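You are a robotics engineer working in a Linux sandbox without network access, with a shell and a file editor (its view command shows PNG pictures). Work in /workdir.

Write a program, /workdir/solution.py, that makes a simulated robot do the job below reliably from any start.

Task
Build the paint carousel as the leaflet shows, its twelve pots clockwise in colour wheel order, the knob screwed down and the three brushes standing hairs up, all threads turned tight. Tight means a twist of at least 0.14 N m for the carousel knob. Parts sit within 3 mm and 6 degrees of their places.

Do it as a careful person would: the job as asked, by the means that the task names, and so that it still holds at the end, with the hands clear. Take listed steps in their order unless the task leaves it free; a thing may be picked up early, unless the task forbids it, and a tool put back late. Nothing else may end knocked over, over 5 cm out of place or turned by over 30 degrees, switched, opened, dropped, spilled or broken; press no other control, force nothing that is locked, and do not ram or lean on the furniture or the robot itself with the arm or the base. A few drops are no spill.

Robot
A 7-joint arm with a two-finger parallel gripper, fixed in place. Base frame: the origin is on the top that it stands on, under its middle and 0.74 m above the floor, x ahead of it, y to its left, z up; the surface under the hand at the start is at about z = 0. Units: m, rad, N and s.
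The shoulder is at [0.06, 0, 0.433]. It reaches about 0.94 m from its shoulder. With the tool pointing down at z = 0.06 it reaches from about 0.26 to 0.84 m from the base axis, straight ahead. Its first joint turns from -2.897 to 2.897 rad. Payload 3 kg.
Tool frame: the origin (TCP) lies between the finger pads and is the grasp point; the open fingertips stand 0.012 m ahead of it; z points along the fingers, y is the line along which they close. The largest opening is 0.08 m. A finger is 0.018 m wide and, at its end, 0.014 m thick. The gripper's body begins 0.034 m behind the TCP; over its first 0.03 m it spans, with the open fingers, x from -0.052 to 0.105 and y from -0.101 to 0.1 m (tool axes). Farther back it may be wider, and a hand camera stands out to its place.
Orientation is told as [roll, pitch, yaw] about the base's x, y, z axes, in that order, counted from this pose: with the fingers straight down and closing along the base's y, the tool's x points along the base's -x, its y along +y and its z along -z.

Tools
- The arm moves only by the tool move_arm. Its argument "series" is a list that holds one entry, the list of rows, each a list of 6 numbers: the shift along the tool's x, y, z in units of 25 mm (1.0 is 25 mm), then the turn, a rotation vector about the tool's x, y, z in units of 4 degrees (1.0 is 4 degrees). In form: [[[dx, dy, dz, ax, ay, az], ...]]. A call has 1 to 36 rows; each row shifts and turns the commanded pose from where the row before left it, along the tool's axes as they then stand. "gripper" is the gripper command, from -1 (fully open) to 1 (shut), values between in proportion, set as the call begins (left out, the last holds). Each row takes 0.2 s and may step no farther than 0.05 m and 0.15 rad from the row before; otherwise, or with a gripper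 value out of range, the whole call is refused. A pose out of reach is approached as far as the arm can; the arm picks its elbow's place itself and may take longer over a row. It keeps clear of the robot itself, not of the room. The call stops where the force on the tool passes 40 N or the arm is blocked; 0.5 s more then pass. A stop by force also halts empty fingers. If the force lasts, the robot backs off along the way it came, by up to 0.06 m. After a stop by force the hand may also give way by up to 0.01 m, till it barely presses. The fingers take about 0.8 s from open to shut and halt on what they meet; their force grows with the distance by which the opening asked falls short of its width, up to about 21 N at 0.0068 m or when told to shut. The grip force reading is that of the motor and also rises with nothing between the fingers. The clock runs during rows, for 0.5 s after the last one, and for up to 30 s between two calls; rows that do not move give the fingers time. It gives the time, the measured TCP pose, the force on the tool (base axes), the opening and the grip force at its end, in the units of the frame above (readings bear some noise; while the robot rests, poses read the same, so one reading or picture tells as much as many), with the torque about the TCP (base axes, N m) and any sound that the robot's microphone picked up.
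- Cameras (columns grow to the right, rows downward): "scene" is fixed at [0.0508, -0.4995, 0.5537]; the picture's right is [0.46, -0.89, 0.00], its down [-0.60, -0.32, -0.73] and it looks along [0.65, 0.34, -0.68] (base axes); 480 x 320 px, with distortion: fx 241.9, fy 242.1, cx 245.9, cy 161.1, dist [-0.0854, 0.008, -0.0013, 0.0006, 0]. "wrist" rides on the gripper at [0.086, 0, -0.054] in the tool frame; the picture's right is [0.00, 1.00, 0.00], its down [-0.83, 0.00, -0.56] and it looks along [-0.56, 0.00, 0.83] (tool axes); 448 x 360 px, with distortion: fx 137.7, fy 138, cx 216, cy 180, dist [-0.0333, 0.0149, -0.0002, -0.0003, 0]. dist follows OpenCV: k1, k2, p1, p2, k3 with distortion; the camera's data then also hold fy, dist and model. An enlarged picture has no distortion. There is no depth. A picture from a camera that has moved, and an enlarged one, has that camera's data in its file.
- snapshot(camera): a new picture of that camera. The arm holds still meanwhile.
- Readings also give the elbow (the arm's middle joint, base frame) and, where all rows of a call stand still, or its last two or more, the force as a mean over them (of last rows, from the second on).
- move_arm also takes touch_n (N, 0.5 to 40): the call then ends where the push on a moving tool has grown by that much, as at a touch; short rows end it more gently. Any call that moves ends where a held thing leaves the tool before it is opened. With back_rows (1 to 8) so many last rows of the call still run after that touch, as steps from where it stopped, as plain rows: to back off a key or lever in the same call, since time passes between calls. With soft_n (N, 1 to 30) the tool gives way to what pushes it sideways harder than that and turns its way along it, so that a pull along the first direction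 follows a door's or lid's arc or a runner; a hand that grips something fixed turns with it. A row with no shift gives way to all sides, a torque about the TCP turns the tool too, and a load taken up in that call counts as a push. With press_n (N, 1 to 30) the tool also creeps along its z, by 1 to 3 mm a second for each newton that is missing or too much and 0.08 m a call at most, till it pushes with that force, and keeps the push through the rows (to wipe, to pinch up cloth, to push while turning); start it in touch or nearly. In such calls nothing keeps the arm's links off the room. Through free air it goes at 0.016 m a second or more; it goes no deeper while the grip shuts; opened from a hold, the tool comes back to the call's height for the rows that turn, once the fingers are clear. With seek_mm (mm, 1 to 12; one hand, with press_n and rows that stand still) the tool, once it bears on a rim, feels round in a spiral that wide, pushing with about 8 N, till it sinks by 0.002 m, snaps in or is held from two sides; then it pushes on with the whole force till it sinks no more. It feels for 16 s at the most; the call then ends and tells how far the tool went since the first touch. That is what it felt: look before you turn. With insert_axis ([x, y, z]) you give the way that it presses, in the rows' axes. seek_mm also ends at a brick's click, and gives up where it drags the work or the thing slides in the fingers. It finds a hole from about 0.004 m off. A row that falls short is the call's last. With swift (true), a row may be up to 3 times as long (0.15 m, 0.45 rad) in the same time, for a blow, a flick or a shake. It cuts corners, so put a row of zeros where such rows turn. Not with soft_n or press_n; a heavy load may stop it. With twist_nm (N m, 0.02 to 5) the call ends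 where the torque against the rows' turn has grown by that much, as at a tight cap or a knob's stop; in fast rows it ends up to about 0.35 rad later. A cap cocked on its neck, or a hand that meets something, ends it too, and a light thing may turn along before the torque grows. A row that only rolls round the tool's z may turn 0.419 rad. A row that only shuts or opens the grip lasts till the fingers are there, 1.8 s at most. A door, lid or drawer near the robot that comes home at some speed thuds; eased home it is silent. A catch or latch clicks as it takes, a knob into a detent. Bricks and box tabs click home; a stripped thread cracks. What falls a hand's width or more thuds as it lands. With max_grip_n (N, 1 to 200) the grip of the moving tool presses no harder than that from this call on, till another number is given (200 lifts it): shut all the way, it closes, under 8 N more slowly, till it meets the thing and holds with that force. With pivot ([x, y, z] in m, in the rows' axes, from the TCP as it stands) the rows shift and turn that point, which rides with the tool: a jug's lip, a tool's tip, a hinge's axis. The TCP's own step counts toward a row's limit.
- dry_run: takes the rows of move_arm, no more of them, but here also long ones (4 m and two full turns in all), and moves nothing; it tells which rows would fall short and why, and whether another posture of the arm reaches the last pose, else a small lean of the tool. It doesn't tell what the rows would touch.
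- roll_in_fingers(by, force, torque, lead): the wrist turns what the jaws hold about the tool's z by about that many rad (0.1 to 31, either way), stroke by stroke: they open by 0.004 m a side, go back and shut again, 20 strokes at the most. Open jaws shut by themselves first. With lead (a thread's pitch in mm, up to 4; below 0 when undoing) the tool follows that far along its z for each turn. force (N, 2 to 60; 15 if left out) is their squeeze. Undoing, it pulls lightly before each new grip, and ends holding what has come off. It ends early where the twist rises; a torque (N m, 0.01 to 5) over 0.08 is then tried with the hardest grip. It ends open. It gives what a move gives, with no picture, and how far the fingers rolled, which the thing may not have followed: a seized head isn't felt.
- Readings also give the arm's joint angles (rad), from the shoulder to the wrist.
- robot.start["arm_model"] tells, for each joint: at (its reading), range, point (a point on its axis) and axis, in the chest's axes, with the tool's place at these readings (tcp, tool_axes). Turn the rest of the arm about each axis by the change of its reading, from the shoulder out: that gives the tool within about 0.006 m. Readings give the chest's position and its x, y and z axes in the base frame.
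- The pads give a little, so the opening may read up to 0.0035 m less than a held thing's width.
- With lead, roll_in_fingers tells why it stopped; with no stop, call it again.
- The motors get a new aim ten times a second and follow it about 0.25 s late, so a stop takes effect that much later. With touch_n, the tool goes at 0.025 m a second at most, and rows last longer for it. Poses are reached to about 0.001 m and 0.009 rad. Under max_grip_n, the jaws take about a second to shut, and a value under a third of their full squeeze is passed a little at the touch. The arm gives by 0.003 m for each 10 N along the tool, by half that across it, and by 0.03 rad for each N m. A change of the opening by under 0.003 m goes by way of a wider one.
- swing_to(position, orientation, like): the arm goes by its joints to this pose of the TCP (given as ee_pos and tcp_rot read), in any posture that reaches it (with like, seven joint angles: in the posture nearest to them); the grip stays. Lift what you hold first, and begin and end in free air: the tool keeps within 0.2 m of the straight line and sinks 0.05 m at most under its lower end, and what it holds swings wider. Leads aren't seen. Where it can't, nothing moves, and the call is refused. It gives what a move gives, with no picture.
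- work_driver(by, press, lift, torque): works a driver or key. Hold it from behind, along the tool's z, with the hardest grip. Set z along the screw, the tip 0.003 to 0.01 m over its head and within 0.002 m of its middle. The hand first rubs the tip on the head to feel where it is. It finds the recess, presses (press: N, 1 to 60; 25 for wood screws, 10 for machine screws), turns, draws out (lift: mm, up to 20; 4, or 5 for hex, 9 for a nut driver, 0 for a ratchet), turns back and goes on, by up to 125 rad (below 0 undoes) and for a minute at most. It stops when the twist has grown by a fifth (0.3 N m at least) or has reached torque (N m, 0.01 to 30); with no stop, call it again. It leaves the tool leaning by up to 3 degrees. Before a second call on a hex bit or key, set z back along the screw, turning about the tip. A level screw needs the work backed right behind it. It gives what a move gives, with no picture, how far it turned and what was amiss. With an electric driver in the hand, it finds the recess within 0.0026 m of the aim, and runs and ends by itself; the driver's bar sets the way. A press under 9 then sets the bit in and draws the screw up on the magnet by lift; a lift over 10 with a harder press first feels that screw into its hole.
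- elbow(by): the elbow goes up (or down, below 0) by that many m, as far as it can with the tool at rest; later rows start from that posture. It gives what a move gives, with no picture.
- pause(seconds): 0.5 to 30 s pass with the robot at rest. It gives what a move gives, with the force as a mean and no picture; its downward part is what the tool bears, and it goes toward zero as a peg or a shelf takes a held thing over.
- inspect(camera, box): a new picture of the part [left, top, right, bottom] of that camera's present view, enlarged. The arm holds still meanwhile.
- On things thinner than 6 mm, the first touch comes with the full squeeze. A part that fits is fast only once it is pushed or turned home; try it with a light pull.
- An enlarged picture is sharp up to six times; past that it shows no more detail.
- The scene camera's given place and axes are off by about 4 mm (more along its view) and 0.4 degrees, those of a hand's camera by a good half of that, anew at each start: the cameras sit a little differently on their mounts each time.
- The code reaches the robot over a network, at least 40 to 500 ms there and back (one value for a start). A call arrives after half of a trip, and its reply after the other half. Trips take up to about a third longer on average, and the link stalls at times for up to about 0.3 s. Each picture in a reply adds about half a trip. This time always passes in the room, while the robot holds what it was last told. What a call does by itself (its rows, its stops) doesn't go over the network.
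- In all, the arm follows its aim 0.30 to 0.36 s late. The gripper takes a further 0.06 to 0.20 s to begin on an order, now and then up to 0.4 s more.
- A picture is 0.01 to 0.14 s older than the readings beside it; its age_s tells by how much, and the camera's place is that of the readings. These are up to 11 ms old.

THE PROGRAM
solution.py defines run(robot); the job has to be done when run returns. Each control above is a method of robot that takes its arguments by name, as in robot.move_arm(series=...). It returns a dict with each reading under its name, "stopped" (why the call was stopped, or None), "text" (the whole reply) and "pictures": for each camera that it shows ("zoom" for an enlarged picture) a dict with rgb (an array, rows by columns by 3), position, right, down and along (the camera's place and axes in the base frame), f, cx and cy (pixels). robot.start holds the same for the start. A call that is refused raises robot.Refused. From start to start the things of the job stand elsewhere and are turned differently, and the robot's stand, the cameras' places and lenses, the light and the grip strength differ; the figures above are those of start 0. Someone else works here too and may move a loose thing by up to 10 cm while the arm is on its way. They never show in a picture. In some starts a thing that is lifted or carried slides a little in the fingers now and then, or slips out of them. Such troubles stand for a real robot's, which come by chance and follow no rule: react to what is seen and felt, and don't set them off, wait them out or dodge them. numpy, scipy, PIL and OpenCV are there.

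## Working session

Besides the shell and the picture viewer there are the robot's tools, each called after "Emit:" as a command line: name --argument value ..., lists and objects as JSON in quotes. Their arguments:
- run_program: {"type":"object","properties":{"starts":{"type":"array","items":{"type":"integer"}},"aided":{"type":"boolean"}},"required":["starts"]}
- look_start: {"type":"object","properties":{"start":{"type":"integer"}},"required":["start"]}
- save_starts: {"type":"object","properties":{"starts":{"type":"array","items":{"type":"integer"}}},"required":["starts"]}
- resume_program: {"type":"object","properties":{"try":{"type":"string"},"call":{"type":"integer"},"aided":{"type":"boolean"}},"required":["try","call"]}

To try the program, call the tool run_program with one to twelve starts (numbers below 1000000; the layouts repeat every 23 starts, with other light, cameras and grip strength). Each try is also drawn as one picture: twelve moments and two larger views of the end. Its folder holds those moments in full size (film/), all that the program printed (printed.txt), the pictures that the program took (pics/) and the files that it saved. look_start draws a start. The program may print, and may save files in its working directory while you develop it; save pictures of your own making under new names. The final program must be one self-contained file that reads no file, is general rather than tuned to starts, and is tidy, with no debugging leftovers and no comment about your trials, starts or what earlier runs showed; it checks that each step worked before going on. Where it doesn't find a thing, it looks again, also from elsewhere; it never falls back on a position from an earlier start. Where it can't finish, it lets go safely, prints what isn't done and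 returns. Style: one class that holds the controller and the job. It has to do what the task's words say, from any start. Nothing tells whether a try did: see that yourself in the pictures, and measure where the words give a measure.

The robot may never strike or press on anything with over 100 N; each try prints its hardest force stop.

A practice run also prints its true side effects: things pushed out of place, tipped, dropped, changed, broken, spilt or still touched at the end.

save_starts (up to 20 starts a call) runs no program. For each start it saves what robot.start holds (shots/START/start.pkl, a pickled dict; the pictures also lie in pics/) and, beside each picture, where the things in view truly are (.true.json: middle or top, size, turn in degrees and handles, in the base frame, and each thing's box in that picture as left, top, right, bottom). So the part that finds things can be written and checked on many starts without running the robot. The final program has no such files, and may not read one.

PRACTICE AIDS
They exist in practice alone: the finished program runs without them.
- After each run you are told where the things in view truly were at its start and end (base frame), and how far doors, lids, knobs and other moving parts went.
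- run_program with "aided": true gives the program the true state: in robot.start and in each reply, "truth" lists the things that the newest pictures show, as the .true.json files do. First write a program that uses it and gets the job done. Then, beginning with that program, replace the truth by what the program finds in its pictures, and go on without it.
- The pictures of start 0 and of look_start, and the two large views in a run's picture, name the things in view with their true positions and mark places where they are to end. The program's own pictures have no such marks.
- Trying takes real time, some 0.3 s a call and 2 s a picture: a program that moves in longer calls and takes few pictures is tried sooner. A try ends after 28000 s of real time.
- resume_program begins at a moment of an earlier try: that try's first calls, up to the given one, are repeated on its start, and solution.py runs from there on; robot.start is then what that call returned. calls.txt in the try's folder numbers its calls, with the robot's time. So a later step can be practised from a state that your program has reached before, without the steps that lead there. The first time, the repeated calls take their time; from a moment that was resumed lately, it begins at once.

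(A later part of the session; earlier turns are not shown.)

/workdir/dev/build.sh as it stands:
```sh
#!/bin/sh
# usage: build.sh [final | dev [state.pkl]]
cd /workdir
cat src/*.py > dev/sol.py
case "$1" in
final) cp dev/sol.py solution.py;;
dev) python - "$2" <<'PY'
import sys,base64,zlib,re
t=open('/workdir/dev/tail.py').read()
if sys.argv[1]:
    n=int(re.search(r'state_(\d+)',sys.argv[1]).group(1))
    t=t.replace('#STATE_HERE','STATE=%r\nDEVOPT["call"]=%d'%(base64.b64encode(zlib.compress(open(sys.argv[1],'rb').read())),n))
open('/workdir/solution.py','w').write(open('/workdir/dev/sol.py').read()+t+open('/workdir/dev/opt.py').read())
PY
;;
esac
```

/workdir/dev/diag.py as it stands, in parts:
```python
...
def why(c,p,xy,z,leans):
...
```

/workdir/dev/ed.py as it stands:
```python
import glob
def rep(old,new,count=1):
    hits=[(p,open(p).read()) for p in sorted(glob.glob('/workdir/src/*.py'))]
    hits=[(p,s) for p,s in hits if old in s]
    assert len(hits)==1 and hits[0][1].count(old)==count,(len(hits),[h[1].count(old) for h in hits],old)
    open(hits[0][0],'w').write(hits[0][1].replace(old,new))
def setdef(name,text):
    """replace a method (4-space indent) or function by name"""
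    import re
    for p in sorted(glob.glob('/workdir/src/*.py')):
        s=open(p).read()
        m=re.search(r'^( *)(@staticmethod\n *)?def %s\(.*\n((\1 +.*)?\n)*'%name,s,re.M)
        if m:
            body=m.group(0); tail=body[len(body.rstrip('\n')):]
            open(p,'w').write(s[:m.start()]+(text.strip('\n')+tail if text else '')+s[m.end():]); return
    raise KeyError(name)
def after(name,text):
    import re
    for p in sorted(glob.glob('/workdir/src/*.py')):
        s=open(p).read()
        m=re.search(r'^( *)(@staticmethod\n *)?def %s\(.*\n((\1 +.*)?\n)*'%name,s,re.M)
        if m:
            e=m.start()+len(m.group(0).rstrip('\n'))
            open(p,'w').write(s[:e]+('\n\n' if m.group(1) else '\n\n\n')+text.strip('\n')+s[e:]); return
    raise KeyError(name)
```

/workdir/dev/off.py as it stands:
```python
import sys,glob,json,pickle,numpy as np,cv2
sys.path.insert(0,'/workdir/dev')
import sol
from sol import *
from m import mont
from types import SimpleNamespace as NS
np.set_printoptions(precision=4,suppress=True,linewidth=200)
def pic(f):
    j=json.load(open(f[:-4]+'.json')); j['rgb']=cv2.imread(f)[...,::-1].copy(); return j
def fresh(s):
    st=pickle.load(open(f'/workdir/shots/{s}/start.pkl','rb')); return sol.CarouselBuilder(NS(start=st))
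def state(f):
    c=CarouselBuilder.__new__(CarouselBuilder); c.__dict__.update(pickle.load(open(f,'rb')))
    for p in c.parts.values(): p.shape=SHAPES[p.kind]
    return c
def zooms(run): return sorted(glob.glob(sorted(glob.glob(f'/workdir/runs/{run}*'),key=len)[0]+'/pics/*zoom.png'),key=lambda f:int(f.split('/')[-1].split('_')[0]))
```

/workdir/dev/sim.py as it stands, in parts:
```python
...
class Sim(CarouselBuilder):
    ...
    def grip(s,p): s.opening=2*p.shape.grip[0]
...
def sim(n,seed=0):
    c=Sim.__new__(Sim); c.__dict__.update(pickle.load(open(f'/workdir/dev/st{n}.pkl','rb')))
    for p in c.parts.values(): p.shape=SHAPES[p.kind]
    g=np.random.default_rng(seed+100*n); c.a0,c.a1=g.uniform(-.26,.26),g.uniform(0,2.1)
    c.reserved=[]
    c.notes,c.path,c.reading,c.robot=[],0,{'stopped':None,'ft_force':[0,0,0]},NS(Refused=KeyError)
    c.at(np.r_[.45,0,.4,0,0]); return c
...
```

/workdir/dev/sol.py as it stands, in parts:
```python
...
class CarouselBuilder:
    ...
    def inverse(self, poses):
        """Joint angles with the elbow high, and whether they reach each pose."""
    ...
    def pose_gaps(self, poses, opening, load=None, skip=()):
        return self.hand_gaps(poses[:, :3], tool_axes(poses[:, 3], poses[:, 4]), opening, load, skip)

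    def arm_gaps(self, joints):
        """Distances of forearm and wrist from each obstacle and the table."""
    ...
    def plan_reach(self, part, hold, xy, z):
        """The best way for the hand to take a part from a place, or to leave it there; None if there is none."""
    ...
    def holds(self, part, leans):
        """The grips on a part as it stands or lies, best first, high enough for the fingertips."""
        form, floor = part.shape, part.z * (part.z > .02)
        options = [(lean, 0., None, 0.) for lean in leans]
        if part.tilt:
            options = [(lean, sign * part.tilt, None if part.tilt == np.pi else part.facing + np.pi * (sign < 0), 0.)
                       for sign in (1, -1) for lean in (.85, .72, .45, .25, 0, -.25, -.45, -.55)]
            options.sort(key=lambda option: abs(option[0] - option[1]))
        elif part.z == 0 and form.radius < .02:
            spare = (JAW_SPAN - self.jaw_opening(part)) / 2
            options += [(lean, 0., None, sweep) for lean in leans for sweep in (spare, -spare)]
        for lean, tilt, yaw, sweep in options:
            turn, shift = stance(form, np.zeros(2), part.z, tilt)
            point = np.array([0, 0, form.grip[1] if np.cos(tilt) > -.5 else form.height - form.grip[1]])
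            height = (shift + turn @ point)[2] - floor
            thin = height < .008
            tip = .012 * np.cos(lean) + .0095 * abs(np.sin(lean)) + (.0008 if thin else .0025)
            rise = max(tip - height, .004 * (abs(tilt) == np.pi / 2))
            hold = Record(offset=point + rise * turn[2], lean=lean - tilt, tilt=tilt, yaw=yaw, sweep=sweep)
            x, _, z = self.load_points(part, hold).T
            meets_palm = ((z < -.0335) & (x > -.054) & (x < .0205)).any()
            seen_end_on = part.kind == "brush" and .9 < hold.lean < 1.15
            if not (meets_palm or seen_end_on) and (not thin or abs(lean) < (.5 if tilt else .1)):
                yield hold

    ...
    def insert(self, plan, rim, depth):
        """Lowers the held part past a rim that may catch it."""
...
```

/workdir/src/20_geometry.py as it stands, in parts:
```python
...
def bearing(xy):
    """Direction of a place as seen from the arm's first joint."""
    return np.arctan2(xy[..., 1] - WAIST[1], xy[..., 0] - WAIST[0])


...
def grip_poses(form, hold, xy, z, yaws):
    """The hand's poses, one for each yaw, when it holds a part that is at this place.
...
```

```bash
cd /workdir; python - <<'E'
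import sys; sys.path.insert(0,'dev')
from ed import *
rep("""            rise = max(tip - height, .004 * (abs(tilt) == np.pi / 2))
""","""            rise = max(tip - height, .004 * (abs(tilt) == np.pi / 2))
            if sweep and abs(lean) > .4:
                rise = max(rise, form.height - form.grip[1] - .001)
""")
E
sh dev/build.sh; cd dev; OMP_NUM_THREADS=1 python sim.py 0 19; cd ..; head -4 dev/opt_geo.py > dev/opt_nopots.py; cp dev/opt_nopots.py dev/opt.py; cat dev/opt.py; sh dev/build.sh dev
```

```text
19 20s ['aside orange', 'aside amber', 'aside green', 'aside indigo', 'aside knob', 'aside violet'] ['Setback: the hand cannot get at the violet', 'Not done: violet, magenta, sleeve, block, knob, brush 1, brush 2, brus']
def _undone(self):
    return [p for p in _und(self) if p.kind != "pot" or p.state == "lost" and self.foot.state == "mounted" and p.handled]
_und = CarouselBuilder.undone
CarouselBuilder.undone = _undone
```

```bash
cd /workdir/dev; python - <<'E'
from diag import *
c=sim(19); p=c.parts['violet']
for q in c.pots:
    if q.name not in('violet','magenta'): q.xy=None
print([x for x in why(c,p,p.xy,0,(-.5,-.55,-.45,.58,.72)).split('|') if 'mm' in x])
for hold in c.holds(p,(-.5,-.55)):
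    if hold.sweep>0:
        side=bearing(p.xy); turns=np.arange(.3,.75,.04); poses=grip_poses(p.shape,hold,p.xy,0,side+turns)
        j,r=c.inverse(poses); print(hold.lean,r*1,c.arm_gaps(j).min(1).round(3),c.pose_gaps(poses,.08,skip=['violet']).min(1).round(3))
        for dz in (.01,.02,.04,.07,.1): print(dz,c.inverse(poses+[0,0,dz,0,0])[1]*1)
        print(c.plan_reach(p,hold,p.xy,0))
E
```

```text
[' l0.72 s0 h53 r1 -20mm arm:brush 1 t2.9 ', ' l-0.50 s17 h53 r4 -2mm arm:brush 2 t0.4 ', ' l-0.50 s-17 h53 r2 -28mm arm:brush 2 t-0.1 ', ' l-0.55 s17 h50 r3 2mm arm:brush 2 t0.5 ', ' l-0.55 s-17 h50 r1 -32mm arm:brush 2 t-0.0 ', ' l0.58 s17 h57 r8 -29mm arm:brush 2 t3.2 ', ' l0.58 s-17 h62 r4 -28mm arm:brush 2 t3.3 ', ' l0.72 s17 h50 r4 -15mm arm:brush 1 t2.6 ', ' l0.72 s-17 h56 r0 -35mm arm:brush 3 t2.9']
-0.5 [1 0 0 1 1 0 0 0 0 0 0 0] [-0.01  -0.002 -0.002 -0.001  0.002  0.005  0.007  0.009  0.011  0.013  0.016  0.019] [ 0.008  0.009  0.013  0.014  0.015  0.02   0.019  0.015  0.012  0.008  0.003 -0.   ]
0.01 [1 1 1 1 1 1 1 1 1 0 0 0]
0.02 [1 1 1 1 1 1 1 1 1 1 1 1]
0.04 [1 1 1 1 1 1 1 1 1 1 1 1]
0.07 [1 1 1 1 1 1 1 1 1 1 1 1]
0.1 [1 1 1 1 1 1 1 1 1 1 1 1]
None
-0.55 [1 1 1 1 1 1 1 0 1 0 0 0] [-0.016 -0.012 -0.009 -0.006 -0.002  0.001  0.005  0.05   0.008  0.01   0.013  0.016] [ 0.006  0.008  0.008  0.011  0.015  0.019  0.016  0.011  0.008  0.005 -0.001 -0.002]
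0.01 [1 1 1 1 1 1 1 1 1 1 0 1]
0.02 [1 1 1 1 1 1 1 1 1 1 1 1]
0.04 [1 1 1 1 1 1 1 1 1 1 1 1]
0.07 [1 1 1 1 1 1 1 1 1 1 1 1]
0.1 [1 1 1 1 1 1 1 1 1 1 1 1]
None
```

```bash
cd /workdir; python - <<'E'
import sys; sys.path.insert(0,'dev')
from ed import *
rep("rise = max(rise, form.height - form.grip[1] - .001)","rise = max(rise, form.height - form.grip[1] + .002)")
E
sh dev/build.sh; cd dev; OMP_NUM_THREADS=1 python sim.py 0 19;  cd ..; sh dev/build.sh dev
```

```text
19 23s ['aside orange', 'aside amber', 'aside green', 'aside indigo', 'aside knob', 'violet take 2.0 SW'] []
```

Emit:
run_program --starts '[28,32,36,39,43,45,34,30]' --aided true

```text
start 28: the program ran to its end; ended at 90 s after 58 calls; force stops 0; side effects: cw washer is still touched; picture: runs/035_start28/film.png
truly, at the start (base frame, m): carousel foot middle [0.276, 0.271, 0.074], turned -3.0 degrees; bronze washer middle [0.247, 0.118, 0.014], turned 21.0 degrees; pot turntable middle [-0.039, 0.298, 0.024], turned -176.0 degrees; red paint pot middle [0.633, 0.329, 0.023], turned 64.0 degrees; coral paint pot middle [0.757, 0.424, 0.023], turned -17.0 degrees; orange paint pot middle [0.589, 0.185, 0.023], turned -67.0 degrees; amber paint pot middle [0.439, 0.421, 0.023], turned 34.0 degrees; yellow paint pot middle [0.403, 0.336, 0.023], turned -2.0 degrees; lime paint pot middle [0.706, 0.282, 0.023], turned -140.0 degrees; green paint pot middle [0.506, 0.232, 0.023], turned -65.0 degrees; teal paint pot middle [0.639, 0.594, 0.023], turned -58.0 degrees; blue paint pot middle [0.488, 0.588, 0.023], turned -57.0 degrees; indigo paint pot middle [0.395, 0.26, 0.023], turned -37.0 degrees; violet paint pot middle [0.56, 0.329, 0.023], turned -31.0 degrees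; magenta paint pot middle [0.565, 0.261, 0.023], turned -103.0 degrees; spacer sleeve middle [0.268, 0.415, 0.01], turned 65.0 degrees
truly, at the end (base frame, m): carousel foot middle [0.276, 0.271, 0.074], turned -3.0 degrees; bronze washer middle [0.363, 0.0, 0.079], turned 4.0 degrees; pot turntable middle [-0.039, 0.298, 0.024], turned -176.0 degrees; red paint pot middle [0.633, 0.329, 0.023], turned 64.0 degrees; coral paint pot middle [0.757, 0.424, 0.023], turned -17.0 degrees; orange paint pot middle [0.589, 0.185, 0.023], turned -67.0 degrees; amber paint pot middle [0.439, 0.421, 0.023], turned 34.0 degrees; yellow paint pot middle [0.403, 0.336, 0.023], turned -2.0 degrees; lime paint pot middle [0.706, 0.282, 0.023], turned -140.0 degrees; green paint pot middle [0.506, 0.232, 0.023], turned -65.0 degrees; teal paint pot middle [0.639, 0.594, 0.023], turned -58.0 degrees; blue paint pot middle [0.488, 0.588, 0.023], turned -57.0 degrees; indigo paint pot middle [0.395, 0.26, 0.023], turned -37.0 degrees; violet paint pot middle [0.56, 0.329, 0.023], turned -31.0 degrees; magenta paint pot middle [0.565, 0.261, 0.023], turned -103.0 degrees; spacer sleeve middle [0.268, 0.415, 0.01], turned 65.0 degrees
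Setback: the washer does not sit properly in the hand
                            ^^^^^^^^^^^^^^^^^
AttributeError: 'types.SimpleNamespace' object has no attribute 'outline'

start 32: the program ran to its end; ended at 989 s after 524 calls; force stops 0; side effects: none; picture: runs/035_start32/film.png
truly, at the start (base frame, m): carousel foot middle [0.28, 0.348, 0.074], turned 0.0 degrees; bronze washer middle [0.172, 0.129, 0.014], turned -8.0 degrees; pot turntable middle [-0.045, 0.323, 0.024], turned -13.0 degrees; red paint pot middle [0.762, 0.295, 0.023], turned 45.0 degrees; coral paint pot middle [0.703, 0.508, 0.023], turned 84.0 degrees; orange paint pot middle [0.307, 0.461, 0.023], turned 28.0 degrees; amber paint pot middle [0.49, 0.265, 0.023], turned -121.0 degrees; yellow paint pot middle [0.395, 0.388, 0.023], turned 155.0 degrees; lime paint pot middle [0.801, 0.367, 0.023], turned 36.0 degrees; green paint pot middle [0.417, 0.315, 0.023], turned -91.0 degrees; teal paint pot middle [0.445, 0.115, 0.023], turned 142.0 degrees; blue paint pot middle [0.558, 0.605, 0.023], turned 105.0 degrees; indigo paint pot middle [0.488, 0.382, 0.023], turned -113.0 degrees; violet paint pot middle [0.595, 0.331, 0.023], turned -117.0 degrees; magenta paint pot middle [0.551, 0.39, 0.023], turned -81.0 degrees; spacer sleeve middle [0.208, 0.197, 0.01], turned 108.0 degrees
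truly, at the end (base frame, m): pot turntable middle [0.28, 0.348, 0.051], turned -63.0 degrees; red paint pot middle [0.762, 0.295, 0.023], turned 45.0 degrees; coral paint pot middle [0.703, 0.508, 0.023], turned 84.0 degrees; orange paint pot middle [0.666, 0.177, 0.023], turned -17.0 degrees; amber paint pot middle [0.49, 0.265, 0.023], turned -121.0 degrees; yellow paint pot middle [0.587, 0.036, 0.023], turned 110.0 degrees; lime paint pot middle [0.801, 0.367, 0.023], turned 36.0 degrees; green paint pot middle [0.367, -0.002, 0.023], turned -134.0 degrees; teal paint pot middle [0.445, 0.115, 0.023], turned 142.0 degrees; blue paint pot middle [0.558, 0.605, 0.023], turned 105.0 degrees; indigo paint pot middle [0.488, 0.382, 0.023], turned -113.0 degrees; violet paint pot middle [0.595, 0.331, 0.023], turned -117.0 degrees; magenta paint pot middle [0.551, 0.39, 0.023], turned -81.0 degrees; brush block middle [0.281, 0.348, 0.115], turned -79.0 degrees; stencil brush middle [0.263, 0.354, 0.176], turned -116.0 degrees; stencil brush middle [0.594, 0.462, 0.08], turned 2.0 degrees
Setback: the brush 1 does not sit properly in the hand
Setback: the hand cannot get at the brush 2
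Setback: the post does not show
Setback: the post does not show
Setback: there is no clear way for the arm
Setback: there is no clear way for the arm
Setback: there is no clear way for the arm
Setback: there is no clear way for the arm
Setback: there is no clear way for the arm
Setback: there is no clear way for the arm
Setback: there is no clear way for the arm
Setback: there is no clear way for the arm
Setback: there is no clear way for the arm
Not done: brush 2, brush 3.

start 36: the program ran to its end; ended at 1812 s after 988 calls; force stops 0; side effects: none; picture: runs/035_start36/film.png
truly, at the start (base frame, m): carousel foot middle [0.268, 0.306, 0.074], turned 1.0 degrees; bronze washer middle [0.17, 0.158, 0.014], turned -19.0 degrees; pot turntable middle [-0.02, 0.348, 0.024], turned 0.0 degrees; red paint pot middle [0.486, 0.327, 0.023], turned 114.0 degrees; coral paint pot middle [0.679, 0.211, 0.023], turned -122.0 degrees; orange paint pot middle [0.764, 0.211, 0.023], turned -18.0 degrees; amber paint pot middle [0.532, 0.259, 0.023], turned 45.0 degrees; yellow paint pot middle [0.444, 0.268, 0.023], turned 174.0 degrees; lime paint pot middle [0.264, 0.437, 0.023], turned 42.0 degrees; green paint pot middle [0.409, 0.333, 0.023], turned -171.0 degrees; teal paint pot middle [0.68, 0.548, 0.023], turned -142.0 degrees; blue paint pot middle [0.388, 0.445, 0.023], turned 169.0 degrees; indigo paint pot middle [0.726, 0.337, 0.023], turned 3.0 degrees; violet paint pot middle [0.539, 0.566, 0.023], turned 159.0 degrees; magenta paint pot middle [0.459, 0.408, 0.023], turned 11.0 degrees; spacer sleeve middle [0.154, 0.351, 0.01], turned 104.0 degrees
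truly, at the end (base frame, m): pot turntable middle [0.267, 0.306, 0.051], turned -47.0 degrees; red paint pot middle [0.486, 0.327, 0.023], turned 114.0 degrees; coral paint pot middle [0.679, 0.211, 0.023], turned -122.0 degrees; orange paint pot middle [0.764, 0.211, 0.023], turned -18.0 degrees; amber paint pot middle [0.532, 0.259, 0.023], turned 45.0 degrees; yellow paint pot middle [0.444, 0.268, 0.023], turned 174.0 degrees; green paint pot middle [0.614, 0.082, 0.023], turned 153.0 degrees; teal paint pot middle [0.68, 0.548, 0.023], turned -142.0 degrees; blue paint pot middle [0.388, 0.445, 0.023], turned 169.0 degrees; indigo paint pot middle [0.726, 0.337, 0.023], turned 3.0 degrees; violet paint pot middle [0.539, 0.566, 0.023], turned 159.0 degrees; magenta paint pot middle [0.459, 0.408, 0.023], turned 11.0 degrees; brush block middle [0.268, 0.306, 0.115], turned -157.0 degrees; stencil brush middle [0.42, 0.041, 0.006], turned 100.0 degrees; stencil brush middle [0.27, 0.326, 0.176], turned 54.0 degrees; stencil brush middle [0.247, 0.299, 0.176], turned 83.0 degrees
Setback: the brush 2 does not go in
Setback: the brush 2 does not sit properly in the hand
Setback: the brush 2 does not sit properly in the hand
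Setback: the brush 2 is held up on its way down
Setback: the brush 2 is held up on its way down
Setback: the brush 3 does not go in
Setback: the hand cannot leave the brush 3 as it now holds it
Setback: the brush 3 is held up on its way down
Setback: the brush 3 is held up on its way down
Setback: the brush 3 is held up on its way down
Setback: the hand cannot leave the brush 3 as it now holds it
Setback: the brush 3 slipped out of the fingers
Not done: brush 3.

start 39: the program ran to its end; ended at 1558 s after 834 calls; force stops 0; side effects: none; picture: runs/035_start39/film.png
truly, at the start (base frame, m): carousel foot middle [0.328, 0.474, 0.074], turned 7.0 degrees; bronze washer middle [0.196, 0.499, 0.014], turned -97.0 degrees; pot turntable middle [0.259, 0.781, 0.024], turned 14.0 degrees; red paint pot middle [0.551, 0.131, 0.023], turned 151.0 degrees; coral paint pot middle [0.479, -0.037, 0.023], turned -179.0 degrees; orange paint pot middle [0.294, 0.283, 0.023], turned 159.0 degrees; amber paint pot middle [0.422, -0.058, 0.023], turned 61.0 degrees; yellow paint pot middle [0.489, 0.049, 0.023], turned -47.0 degrees; lime paint pot middle [0.201, 0.392, 0.023], turned 114.0 degrees; green paint pot middle [0.475, 0.19, 0.023], turned -179.0 degrees; teal paint pot middle [0.222, 0.018, 0.023], turned -124.0 degrees; blue paint pot middle [0.312, 0.202, 0.023], turned -44.0 degrees; indigo paint pot middle [0.267, 0.09, 0.023], turned -112.0 degrees; violet paint pot middle [0.185, 0.291, 0.023], turned -36.0 degrees; magenta paint pot middle [0.209, 0.222, 0.023], turned -19.0 degrees; spacer sleeve middle [0.072, 0.41, 0.01], turned 82.0 degrees
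truly, at the end (base frame, m): pot turntable middle [0.327, 0.474, 0.051], turned -131.0 degrees; red paint pot middle [0.551, 0.131, 0.023], turned 151.0 degrees; coral paint pot middle [0.479, -0.037, 0.023], turned -179.0 degrees; orange paint pot middle [0.294, 0.283, 0.023], turned 159.0 degrees; amber paint pot middle [0.422, -0.058, 0.023], turned 61.0 degrees; yellow paint pot middle [0.489, 0.049, 0.023], turned -47.0 degrees; lime paint pot middle [-0.049, 0.449, 0.023], turned 148.0 degrees; green paint pot middle [0.475, 0.19, 0.023], turned -179.0 degrees; teal paint pot middle [0.222, 0.018, 0.023], turned -124.0 degrees; blue paint pot middle [0.312, 0.202, 0.023], turned -44.0 degrees; indigo paint pot middle [0.267, 0.09, 0.023], turned -112.0 degrees; violet paint pot middle [0.185, 0.291, 0.023], turned -36.0 degrees; magenta paint pot middle [0.209, 0.222, 0.023], turned -19.0 degrees; brush block middle [0.328, 0.474, 0.115], turned -56.0 degrees; stencil brush middle [0.4, 0.175, 0.08], turned -86.0 degrees; stencil brush middle [0.404, 0.127, 0.08], turned -86.0 degrees
Setback: the hand cannot leave the knob as it now holds it
Setback: the hand cannot leave the knob as it now holds it
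Setback: the hand cannot leave the knob as it now holds it
Setback: the hand cannot leave the knob as it now holds it
Setback: the hand cannot leave the knob as it now holds it
Setback: the hand cannot leave the knob as it now holds it
Setback: the hand cannot leave the knob as it now holds it
Setback: the brush 1 does not go in
Setback: the brush 1 is held up on its way down
Setback: the brush 1 is held up on its way down
Setback: the brush 2 is not where it was
Setback: the hand cannot get at the brush 2
Setback: the post does not show
Setback: the post does not show
Setback: the post does not show
Setback: the post does not show
Setback: the post does not show
Setback: the post does not show
Setback: the post does not show
Setback: the post does not show
Setback: the post does not show
Setback: the post does not show
Setback: the post does not show
Not done: brush 2, brush 3.

start 43: the program ran to its end; ended at 948 s after 488 calls; force stops 0; side effects: none; picture: runs/035_start43/film.png
truly, at the start (base frame, m): carousel foot middle [0.278, 0.377, 0.074], turned 8.0 degrees; bronze washer middle [0.173, 0.166, 0.014], turned -5.0 degrees; pot turntable middle [-0.095, 0.326, 0.024], turned -91.0 degrees; red paint pot middle [0.678, 0.418, 0.023], turned 176.0 degrees; coral paint pot middle [0.401, 0.335, 0.023], turned 146.0 degrees; orange paint pot middle [0.476, 0.184, 0.023], turned -172.0 degrees; amber paint pot middle [0.516, 0.349, 0.023], turned 92.0 degrees; yellow paint pot middle [0.673, 0.332, 0.023], turned 46.0 degrees; lime paint pot middle [0.385, 0.18, 0.023], turned 79.0 degrees; green paint pot middle [0.734, 0.372, 0.023], turned 82.0 degrees; teal paint pot middle [0.808, 0.276, 0.023], turned 175.0 degrees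; blue paint pot middle [0.317, 0.208, 0.023], turned 178.0 degrees; indigo paint pot middle [0.644, 0.139, 0.023], turned 71.0 degrees; violet paint pot middle [0.421, 0.249, 0.023], turned -108.0 degrees; magenta paint pot middle [0.598, 0.538, 0.023], turned -133.0 degrees; spacer sleeve middle [0.342, 0.26, 0.01], turned 165.0 degrees
truly, at the end (base frame, m): pot turntable middle [0.278, 0.376, 0.051], turned -142.0 degrees; red paint pot middle [0.678, 0.418, 0.023], turned 176.0 degrees; coral paint pot middle [0.437, 0.04, 0.023], turned 107.0 degrees; orange paint pot middle [0.476, 0.184, 0.023], turned -172.0 degrees; amber paint pot middle [0.516, 0.349, 0.023], turned 92.0 degrees; yellow paint pot middle [0.673, 0.332, 0.023], turned 46.0 degrees; lime paint pot middle [0.385, 0.18, 0.023], turned 79.0 degrees; green paint pot middle [0.734, 0.372, 0.023], turned 82.0 degrees; teal paint pot middle [0.808, 0.276, 0.023], turned 175.0 degrees; blue paint pot middle [0.317, 0.208, 0.023], turned 178.0 degrees; indigo paint pot middle [0.644, 0.139, 0.023], turned 71.0 degrees; violet paint pot middle [0.421, 0.249, 0.023], turned -108.0 degrees; magenta paint pot middle [0.598, 0.538, 0.023], turned -133.0 degrees; brush block middle [0.278, 0.377, 0.115], turned -30.0 degrees; stencil brush middle [-0.146, 0.417, 0.006], turned 180.0 degrees; stencil brush middle [0.559, 0.433, 0.08], turned -1.0 degrees
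Setback: the brush 1 does not go in
Setback: the brush 1 does not go in
Setback: the post does not show
Setback: the post does not show
Setback: the post does not show
Setback: the post does not show
Setback: the post does not show
Setback: the post does not show
Setback: the post does not show
Setback: the post does not show
Setback: the post does not show
Setback: the post does not show
Setback: the post does not show
Not done: brush 1, brush 2, brush 3.

start 45: the program ran to its end; ended at 1032 s after 525 calls; force stops 1, the hardest at 58 N; side effects: none; picture: runs/035_start45/film.png
truly, at the start (base frame, m): carousel foot middle [0.393, 0.293, 0.074], turned 4.0 degrees; bronze washer middle [0.324, 0.493, 0.014], turned -125.0 degrees; pot turntable middle [0.314, 0.676, 0.024], turned -93.0 degrees; red paint pot middle [0.187, 0.132, 0.023], turned -147.0 degrees; coral paint pot middle [0.19, -0.199, 0.023], turned -102.0 degrees; orange paint pot middle [0.163, 0.3, 0.023], turned 54.0 degrees; amber paint pot middle [0.262, -0.027, 0.023], turned -13.0 degrees; yellow paint pot middle [0.5, -0.102, 0.023], turned -44.0 degrees; lime paint pot middle [0.233, 0.343, 0.023], turned 150.0 degrees; green paint pot middle [0.507, -0.011, 0.023], turned 39.0 degrees; teal paint pot middle [0.435, -0.078, 0.023], turned -158.0 degrees; blue paint pot middle [0.343, 0.145, 0.023], turned -106.0 degrees; indigo paint pot middle [0.265, 0.083, 0.023], turned 100.0 degrees; violet paint pot middle [0.267, 0.229, 0.023], turned 2.0 degrees; magenta paint pot middle [0.431, -0.162, 0.023], turned -151.0 degrees; spacer sleeve middle [0.23, 0.284, 0.01], turned -71.0 degrees
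truly, at the end (base frame, m): pot turntable middle [0.39, 0.297, 0.051], turned 167.0 degrees; red paint pot middle [0.187, 0.132, 0.023], turned -147.0 degrees; coral paint pot middle [0.19, -0.199, 0.023], turned -102.0 degrees; orange paint pot middle [0.163, 0.3, 0.023], turned 54.0 degrees; amber paint pot middle [0.262, -0.027, 0.023], turned -13.0 degrees; yellow paint pot middle [0.5, -0.102, 0.023], turned -44.0 degrees; lime paint pot middle [0.233, 0.343, 0.023], turned 150.0 degrees; green paint pot middle [0.507, -0.011, 0.023], turned 39.0 degrees; teal paint pot middle [0.435, -0.078, 0.023], turned -158.0 degrees; blue paint pot middle [0.159, 0.472, 0.023], turned -55.0 degrees; indigo paint pot middle [0.265, 0.083, 0.023], turned 100.0 degrees; violet paint pot middle [0.0, 0.512, 0.023], turned 51.0 degrees; magenta paint pot middle [0.431, -0.162, 0.023], turned -151.0 degrees; brush block middle [0.39, 0.297, 0.115], turned -44.0 degrees; stencil brush middle [0.424, 0.093, 0.08], turned -84.0 degrees; stencil brush middle [0.429, 0.045, 0.08], turned -84.0 degrees
Setback: the brush 1 is held up on its way down
Setback: the arm was held up
Setback: the brush 2 is not where it was
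Setback: the camera cannot get a view from above
Setback: the camera cannot get a view from above
Setback: the camera cannot get a view from above
Setback: the camera cannot get a view from above
Setback: the camera cannot get a view from above
Setback: the camera cannot get a view from above
Setback: the camera cannot get a view from above
Setback: the camera cannot get a view from above
Setback: the camera cannot get a view from above
Setback: the camera cannot get a view from above
Not done: brush 2, brush 3.

start 34: the program ran to its end; ended at 1896 s after 1221 calls; force stops 0; side effects: none; picture: runs/035_start34/film.png
truly, at the start (base frame, m): carousel foot middle [0.306, 0.413, 0.074], turned -87.0 degrees; bronze washer middle [0.195, 0.544, 0.014], turned -100.0 degrees; pot turntable middle [0.229, 0.774, 0.024], turned -150.0 degrees; red paint pot middle [0.648, 0.187, 0.023], turned 105.0 degrees; coral paint pot middle [0.578, 0.122, 0.023], turned -81.0 degrees; orange paint pot middle [0.248, 0.282, 0.023], turned -43.0 degrees; amber paint pot middle [0.422, 0.287, 0.023], turned 172.0 degrees; yellow paint pot middle [0.297, 0.01, 0.023], turned 123.0 degrees; lime paint pot middle [0.314, 0.2, 0.023], turned 43.0 degrees; teal paint pot middle [0.35, 0.081, 0.023], turned -63.0 degrees; blue paint pot middle [0.077, 0.339, 0.023], turned 86.0 degrees; indigo paint pot middle [0.398, -0.043, 0.023], turned -16.0 degrees; violet paint pot middle [0.481, -0.075, 0.023], turned 61.0 degrees; magenta paint pot middle [0.238, -0.084, 0.023], turned -115.0 degrees; spacer sleeve middle [0.181, 0.441, 0.01], turned -116.0 degrees; brush block middle [0.088, 0.538, 0.02], turned 89.0 degrees
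truly, at the end (base frame, m): pot turntable middle [0.306, 0.412, 0.051], turned 72.0 degrees; coral paint pot middle [0.578, 0.122, 0.023], turned -81.0 degrees; orange paint pot middle [0.0, 0.434, 0.023], turned -34.0 degrees; amber paint pot middle [0.422, 0.287, 0.023], turned 172.0 degrees; yellow paint pot middle [0.297, 0.01, 0.023], turned 123.0 degrees; lime paint pot middle [0.314, 0.2, 0.023], turned 43.0 degrees; teal paint pot middle [0.35, 0.081, 0.023], turned -63.0 degrees; blue paint pot middle [0.077, 0.339, 0.023], turned 86.0 degrees; indigo paint pot middle [0.398, -0.043, 0.023], turned -16.0 degrees; violet paint pot middle [0.481, -0.075, 0.023], turned 61.0 degrees; brush block middle [0.306, 0.412, 0.115], turned 56.0 degrees; stencil brush middle [0.439, 0.153, 0.08], turned -78.0 degrees; stencil brush middle [0.449, 0.106, 0.08], turned -78.0 degrees; stencil brush middle [0.312, 0.391, 0.176], turned 28.0 degrees; carousel knob middle [0.306, 0.413, 0.146], turned 0.0 degrees
Setback: the hand cannot leave the knob as it now holds it
Setback: the brush 1 does not sit in its place
Setback: the brush 1 is nowhere to be seen
Setback: the brush 1 is nowhere to be seen
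Setback: the brush 1 is nowhere to be seen
Setback: the brush 1 is nowhere to be seen
Setback: the brush 1 is nowhere to be seen
Setback: the brush 1 is nowhere to be seen
Setback: the brush 1 is nowhere to be seen
Setback: the brush 1 is nowhere to be seen
Setback: the brush 1 is nowhere to be seen
Setback: the brush 1 is nowhere to be seen
Setback: the brush 1 is nowhere to be seen
Not done: brush 1, brush 2, brush 3.

start 30: the program ran to its end; ended at 1667 s after 942 calls; force stops 0; side effects: none; picture: runs/035_start30/film.png
truly, at the start (base frame, m): carousel foot middle [0.543, 0.122, 0.074], turned -135.0 degrees; bronze washer middle [0.462, 0.354, 0.014], turned -150.0 degrees; pot turntable middle [0.753, 0.455, 0.024], turned 5.0 degrees; red paint pot middle [0.218, 0.026, 0.023], turned 144.0 degrees; coral paint pot middle [0.459, -0.172, 0.023], turned 126.0 degrees; orange paint pot middle [0.353, 0.208, 0.023], turned 149.0 degrees; amber paint pot middle [0.248, -0.261, 0.023], turned 41.0 degrees; yellow paint pot middle [0.454, 0.034, 0.023], turned 16.0 degrees; lime paint pot middle [0.29, 0.033, 0.023], turned 64.0 degrees; green paint pot middle [0.391, -0.015, 0.023], turned 50.0 degrees; teal paint pot middle [0.265, -0.042, 0.023], turned -147.0 degrees; blue paint pot middle [0.438, 0.188, 0.023], turned 108.0 degrees; indigo paint pot middle [0.219, -0.145, 0.023], turned 143.0 degrees; violet paint pot middle [0.595, 0.016, 0.023], turned -123.0 degrees; magenta paint pot middle [0.41, -0.327, 0.023], turned -103.0 degrees; spacer sleeve middle [0.565, 0.306, 0.01], turned -12.0 degrees
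truly, at the end (base frame, m): pot turntable middle [0.544, 0.122, 0.051], turned -45.0 degrees; red paint pot middle [0.218, 0.026, 0.023], turned 144.0 degrees; coral paint pot middle [0.459, -0.172, 0.023], turned 126.0 degrees; orange paint pot middle [0.353, 0.208, 0.023], turned 149.0 degrees; amber paint pot middle [0.248, -0.261, 0.023], turned 41.0 degrees; yellow paint pot middle [0.281, 0.356, 0.023], turned 69.0 degrees; lime paint pot middle [0.29, 0.033, 0.023], turned 64.0 degrees; green paint pot middle [0.391, -0.015, 0.023], turned 50.0 degrees; teal paint pot middle [0.265, -0.042, 0.023], turned -147.0 degrees; blue paint pot middle [0.42, 0.496, 0.023], turned 136.0 degrees; indigo paint pot middle [0.219, -0.145, 0.023], turned 143.0 degrees; violet paint pot middle [0.501, -0.265, 0.023], turned -156.0 degrees; magenta paint pot middle [0.41, -0.327, 0.023], turned -103.0 degrees; brush block middle [0.543, 0.121, 0.115], turned -95.0 degrees; stencil brush middle [0.662, 0.396, 0.006], turned -83.0 degrees; stencil brush middle [0.526, 0.133, 0.176], turned 55.0 degrees
Setback: the brush 2 does not sit properly in the hand
Setback: the brush 2 is held up on its way down
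Setback: the hand cannot leave the brush 2 as it now holds it
Setback: the brush 3 is not where it was
Setback: the brush 3 does not sit properly in the hand
Setback: the brush 3 does not sit properly in the hand
Setback: the brush 3 does not sit properly in the hand
Setback: something is in the way of the brush 3
Setback: the brush 3 does not go in
Setback: the brush 3 does not go in
Setback: the brush 3 is held up on its way down
Not done: brush 3.
```

```bash
cd /workdir
for s in 32 36 39 43 45 34 30; do echo "== $s"; grep -a -A70 "> screw_down" runs/035_start$s/log.txt | grep -a "roll_in\|< tighten" | cut -c1-210; grep -a -A60 "> tighten" runs/035_start$s/log.txt | grep -a "rows=1 " | sed 's/.*T \[[^,]*, [^,]*, \([^]]*\)\].* w [^ ]* \([^ ]*\).*/\1/' | tr '\n' ' '; echo; done; tail -32 runs/035_start28/log.txt | grep -av "^ *File\|\^\^" | cut -c1-220 | head -5; grep -a -B14 "! learn_hold" runs/035_start28/log.txt | cut -c1-200
```

```text
== 32
        #361 roll_in_fingers t=611 rows= {by:15,force:30,torque:0.1900,lead:1.2500} [0.2798, 0.3482, 0.1568] F [-0.21, 0.21, 0.15] T [0.0, 0.02, 0.01] w 0.037 0.0  {'fingers rolled': 14.992, 'strokes': 6}
        #362 roll_in_fingers t=674 rows= {by:15,force:30,torque:0.1900,lead:1.2500} [0.2802, 0.3479, 0.1531] F [-0.21, 0.3, -0.11] T [0.0, -0.04, -0.03] w 0.0358 0.1  {'fingers rolled': 14.992, 'strokes': 6}
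        #363 roll_in_fingers t=713 rows= {by:15,force:30,torque:0.1900,lead:1.2500} [0.2811, 0.3476, 0.1512] F [0.15, -0.11, -0.06] T [0.02, 0.01, -0.01] w 0.036 0.1 STOP the twist at the wrist rose to the torq
        < tighten  twist 0.203 
0.04 -0.03 0.06 0.14 0.21 0.26 
== 36
        #316 roll_in_fingers t=561 rows= {by:15,force:30,torque:0.1900,lead:1.2500} [0.268, 0.3057, 0.157] F [0.18, -0.05, -0.79] T [-0.02, 0.02, -0.01] w 0.0358 0.1  {'fingers rolled': 14.992, 'strokes': 6}
        #317 roll_in_fingers t=625 rows= {by:15,force:30,torque:0.1900,lead:1.2500} [0.2681, 0.3054, 0.1539] F [-0.02, 0.07, -0.11] T [0.0, -0.03, 0.01] w 0.0357 0.1  {'fingers rolled': 14.992, 'strokes': 6}
        #318 roll_in_fingers t=672 rows= {by:15,force:30,torque:0.1900,lead:1.2500} [0.2682, 0.3062, 0.1522] F [0.06, 0.09, -0.12] T [-0.02, -0.03, 0.02] w 0.0359 0.0 STOP the twist at the wrist rose to the tor
        < tighten  twist 0.263 
0.18 0.25 0.36 
== 39
        #482 roll_in_fingers t=836 rows= {by:15,force:30,torque:0.1900,lead:1.2500} [0.3276, 0.4736, 0.1558] F [-0.02, -0.11, 0.04] T [-0.04, -0.01, 0.04] w 0.0358 0.0  {'fingers rolled': 14.992, 'strokes': 6}
        #483 roll_in_fingers t=892 rows= {by:15,force:30,torque:0.1900,lead:1.2500} [0.3276, 0.4736, 0.153] F [-0.26, 0.11, -0.02] T [0.02, 0.0, 0.02] w 0.0356 0.1  {'fingers rolled': 14.992, 'strokes': 6}
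        #484 roll_in_fingers t=937 rows= {by:15,force:30,torque:0.1900,lead:1.2500} [0.3278, 0.4738, 0.1514] F [0.01, -0.03, -0.09] T [0.03, 0.0, 0.01] w 0.0361 0.0 STOP the twist at the wrist rose to the torqu
        < tighten  twist 0.267 
0.1 0.11 0.25 0.24 0.31 
== 43
        #284 roll_in_fingers t=515 rows= {by:15,force:30,torque:0.1900,lead:1.2500} [0.2784, 0.3765, 0.1568] F [-0.3, 0.07, 0.17] T [-0.01, 0.02, 0.01] w 0.0358 0.0  {'fingers rolled': 14.992, 'strokes': 6}
        #285 roll_in_fingers t=578 rows= {by:15,force:30,torque:0.1900,lead:1.2500} [0.2783, 0.3772, 0.154] F [0.07, -0.07, 0.0] T [0.02, -0.01, 0.01] w 0.0368 0.1  {'fingers rolled': 14.992, 'strokes': 6}
        #286 roll_in_fingers t=626 rows= {by:15,force:30,torque:0.1900,lead:1.2500} [0.2784, 0.3769, 0.1523] F [-0.1, -0.07, -0.02] T [0.01, -0.01, 0.01] w 0.0356 0.1 STOP the twist at the wrist rose to the tor
        < tighten  twist 0.267 
0.25 0.27 0.28 
== 45
        #278 roll_in_fingers t=517 rows= {by:15,force:30,torque:0.1900,lead:1.2500} [0.393, 0.2934, 0.1564] F [-0.04, 0.09, 0.0] T [-0.05, -0.04, 0.01] w 0.0374 0.1  {'fingers rolled': 14.992, 'strokes': 7}
        #279 roll_in_fingers t=573 rows= {by:15,force:30,torque:0.1900,lead:1.2500} [0.3933, 0.2936, 0.154] F [-0.24, 0.04, -0.05] T [0.03, 0.01, 0.02] w 0.0374 0.1  {'fingers rolled': 14.992, 'strokes': 6}
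        #280 roll_in_fingers t=622 rows= {by:15,force:30,torque:0.1900,lead:1.2500} [0.393, 0.2932, 0.1524] F [-0.03, 0.26, 0.0] T [0.01, -0.01, 0.01] w 0.037 0.0 STOP the twist at the wrist rose to the torque 
        < tighten  twist 0.227 
0.12 0.11 0.08 0.03 0.12 0.27 0.29 
== 34
        #315 roll_in_fingers t=567 rows= {by:15,force:30,torque:0.1900,lead:1.2500} [0.306, 0.413, 0.1568] F [-0.17, -0.01, 0.1] T [0.03, 0.05, -0.05] w 0.0373 0.0  {'fingers rolled': 14.992, 'strokes': 6}
        #316 roll_in_fingers t=629 rows= {by:15,force:30,torque:0.1900,lead:1.2500} [0.3061, 0.4128, 0.1546] F [-0.11, 0.07, -0.01] T [0.04, -0.03, -0.03] w 0.0372 0.0  {'fingers rolled': 14.992, 'strokes': 6}
        #317 roll_in_fingers t=676 rows= {by:15,force:30,torque:0.1900,lead:1.2500} [0.3059, 0.4128, 0.1525] F [-0.09, -0.05, -0.17] T [-0.04, -0.01, 0.02] w 0.0365 0.0 STOP the twist at the wrist rose to the t
        < tighten  twist 0.203 
0.11 0.1 0.11 0.06 0.08 0.13 0.2 0.22 0.19 
== 30
        #300 roll_in_fingers t=556 rows= {by:15,force:30,torque:0.1900,lead:1.2500} [0.543, 0.1221, 0.1571] F [0.19, 0.01, 0.0] T [0.01, 0.01, -0.01] w 0.0366 0.0  {'fingers rolled': 14.992, 'strokes': 6}
        #301 roll_in_fingers t=617 rows= {by:15,force:30,torque:0.1900,lead:1.2500} [0.5428, 0.122, 0.1542] F [0.09, 0.16, 0.16] T [-0.02, -0.02, 0.0] w 0.0365 0.0  {'fingers rolled': 14.992, 'strokes': 6}
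        #302 roll_in_fingers t=655 rows= {by:15,force:30,torque:0.1900,lead:1.2500} [0.5439, 0.1211, 0.1525] F [0.14, -0.44, 0.02] T [0.01, 0.01, 0.01] w 0.0355 0.1 STOP the twist at the wrist rose to the torqu
        < tighten  twist 0.277 
0.21 0.27 0.35 
! build AttributeError("'types.SimpleNamespace' object has no attribute 'outline'")
Traceback (most recent call last):
```

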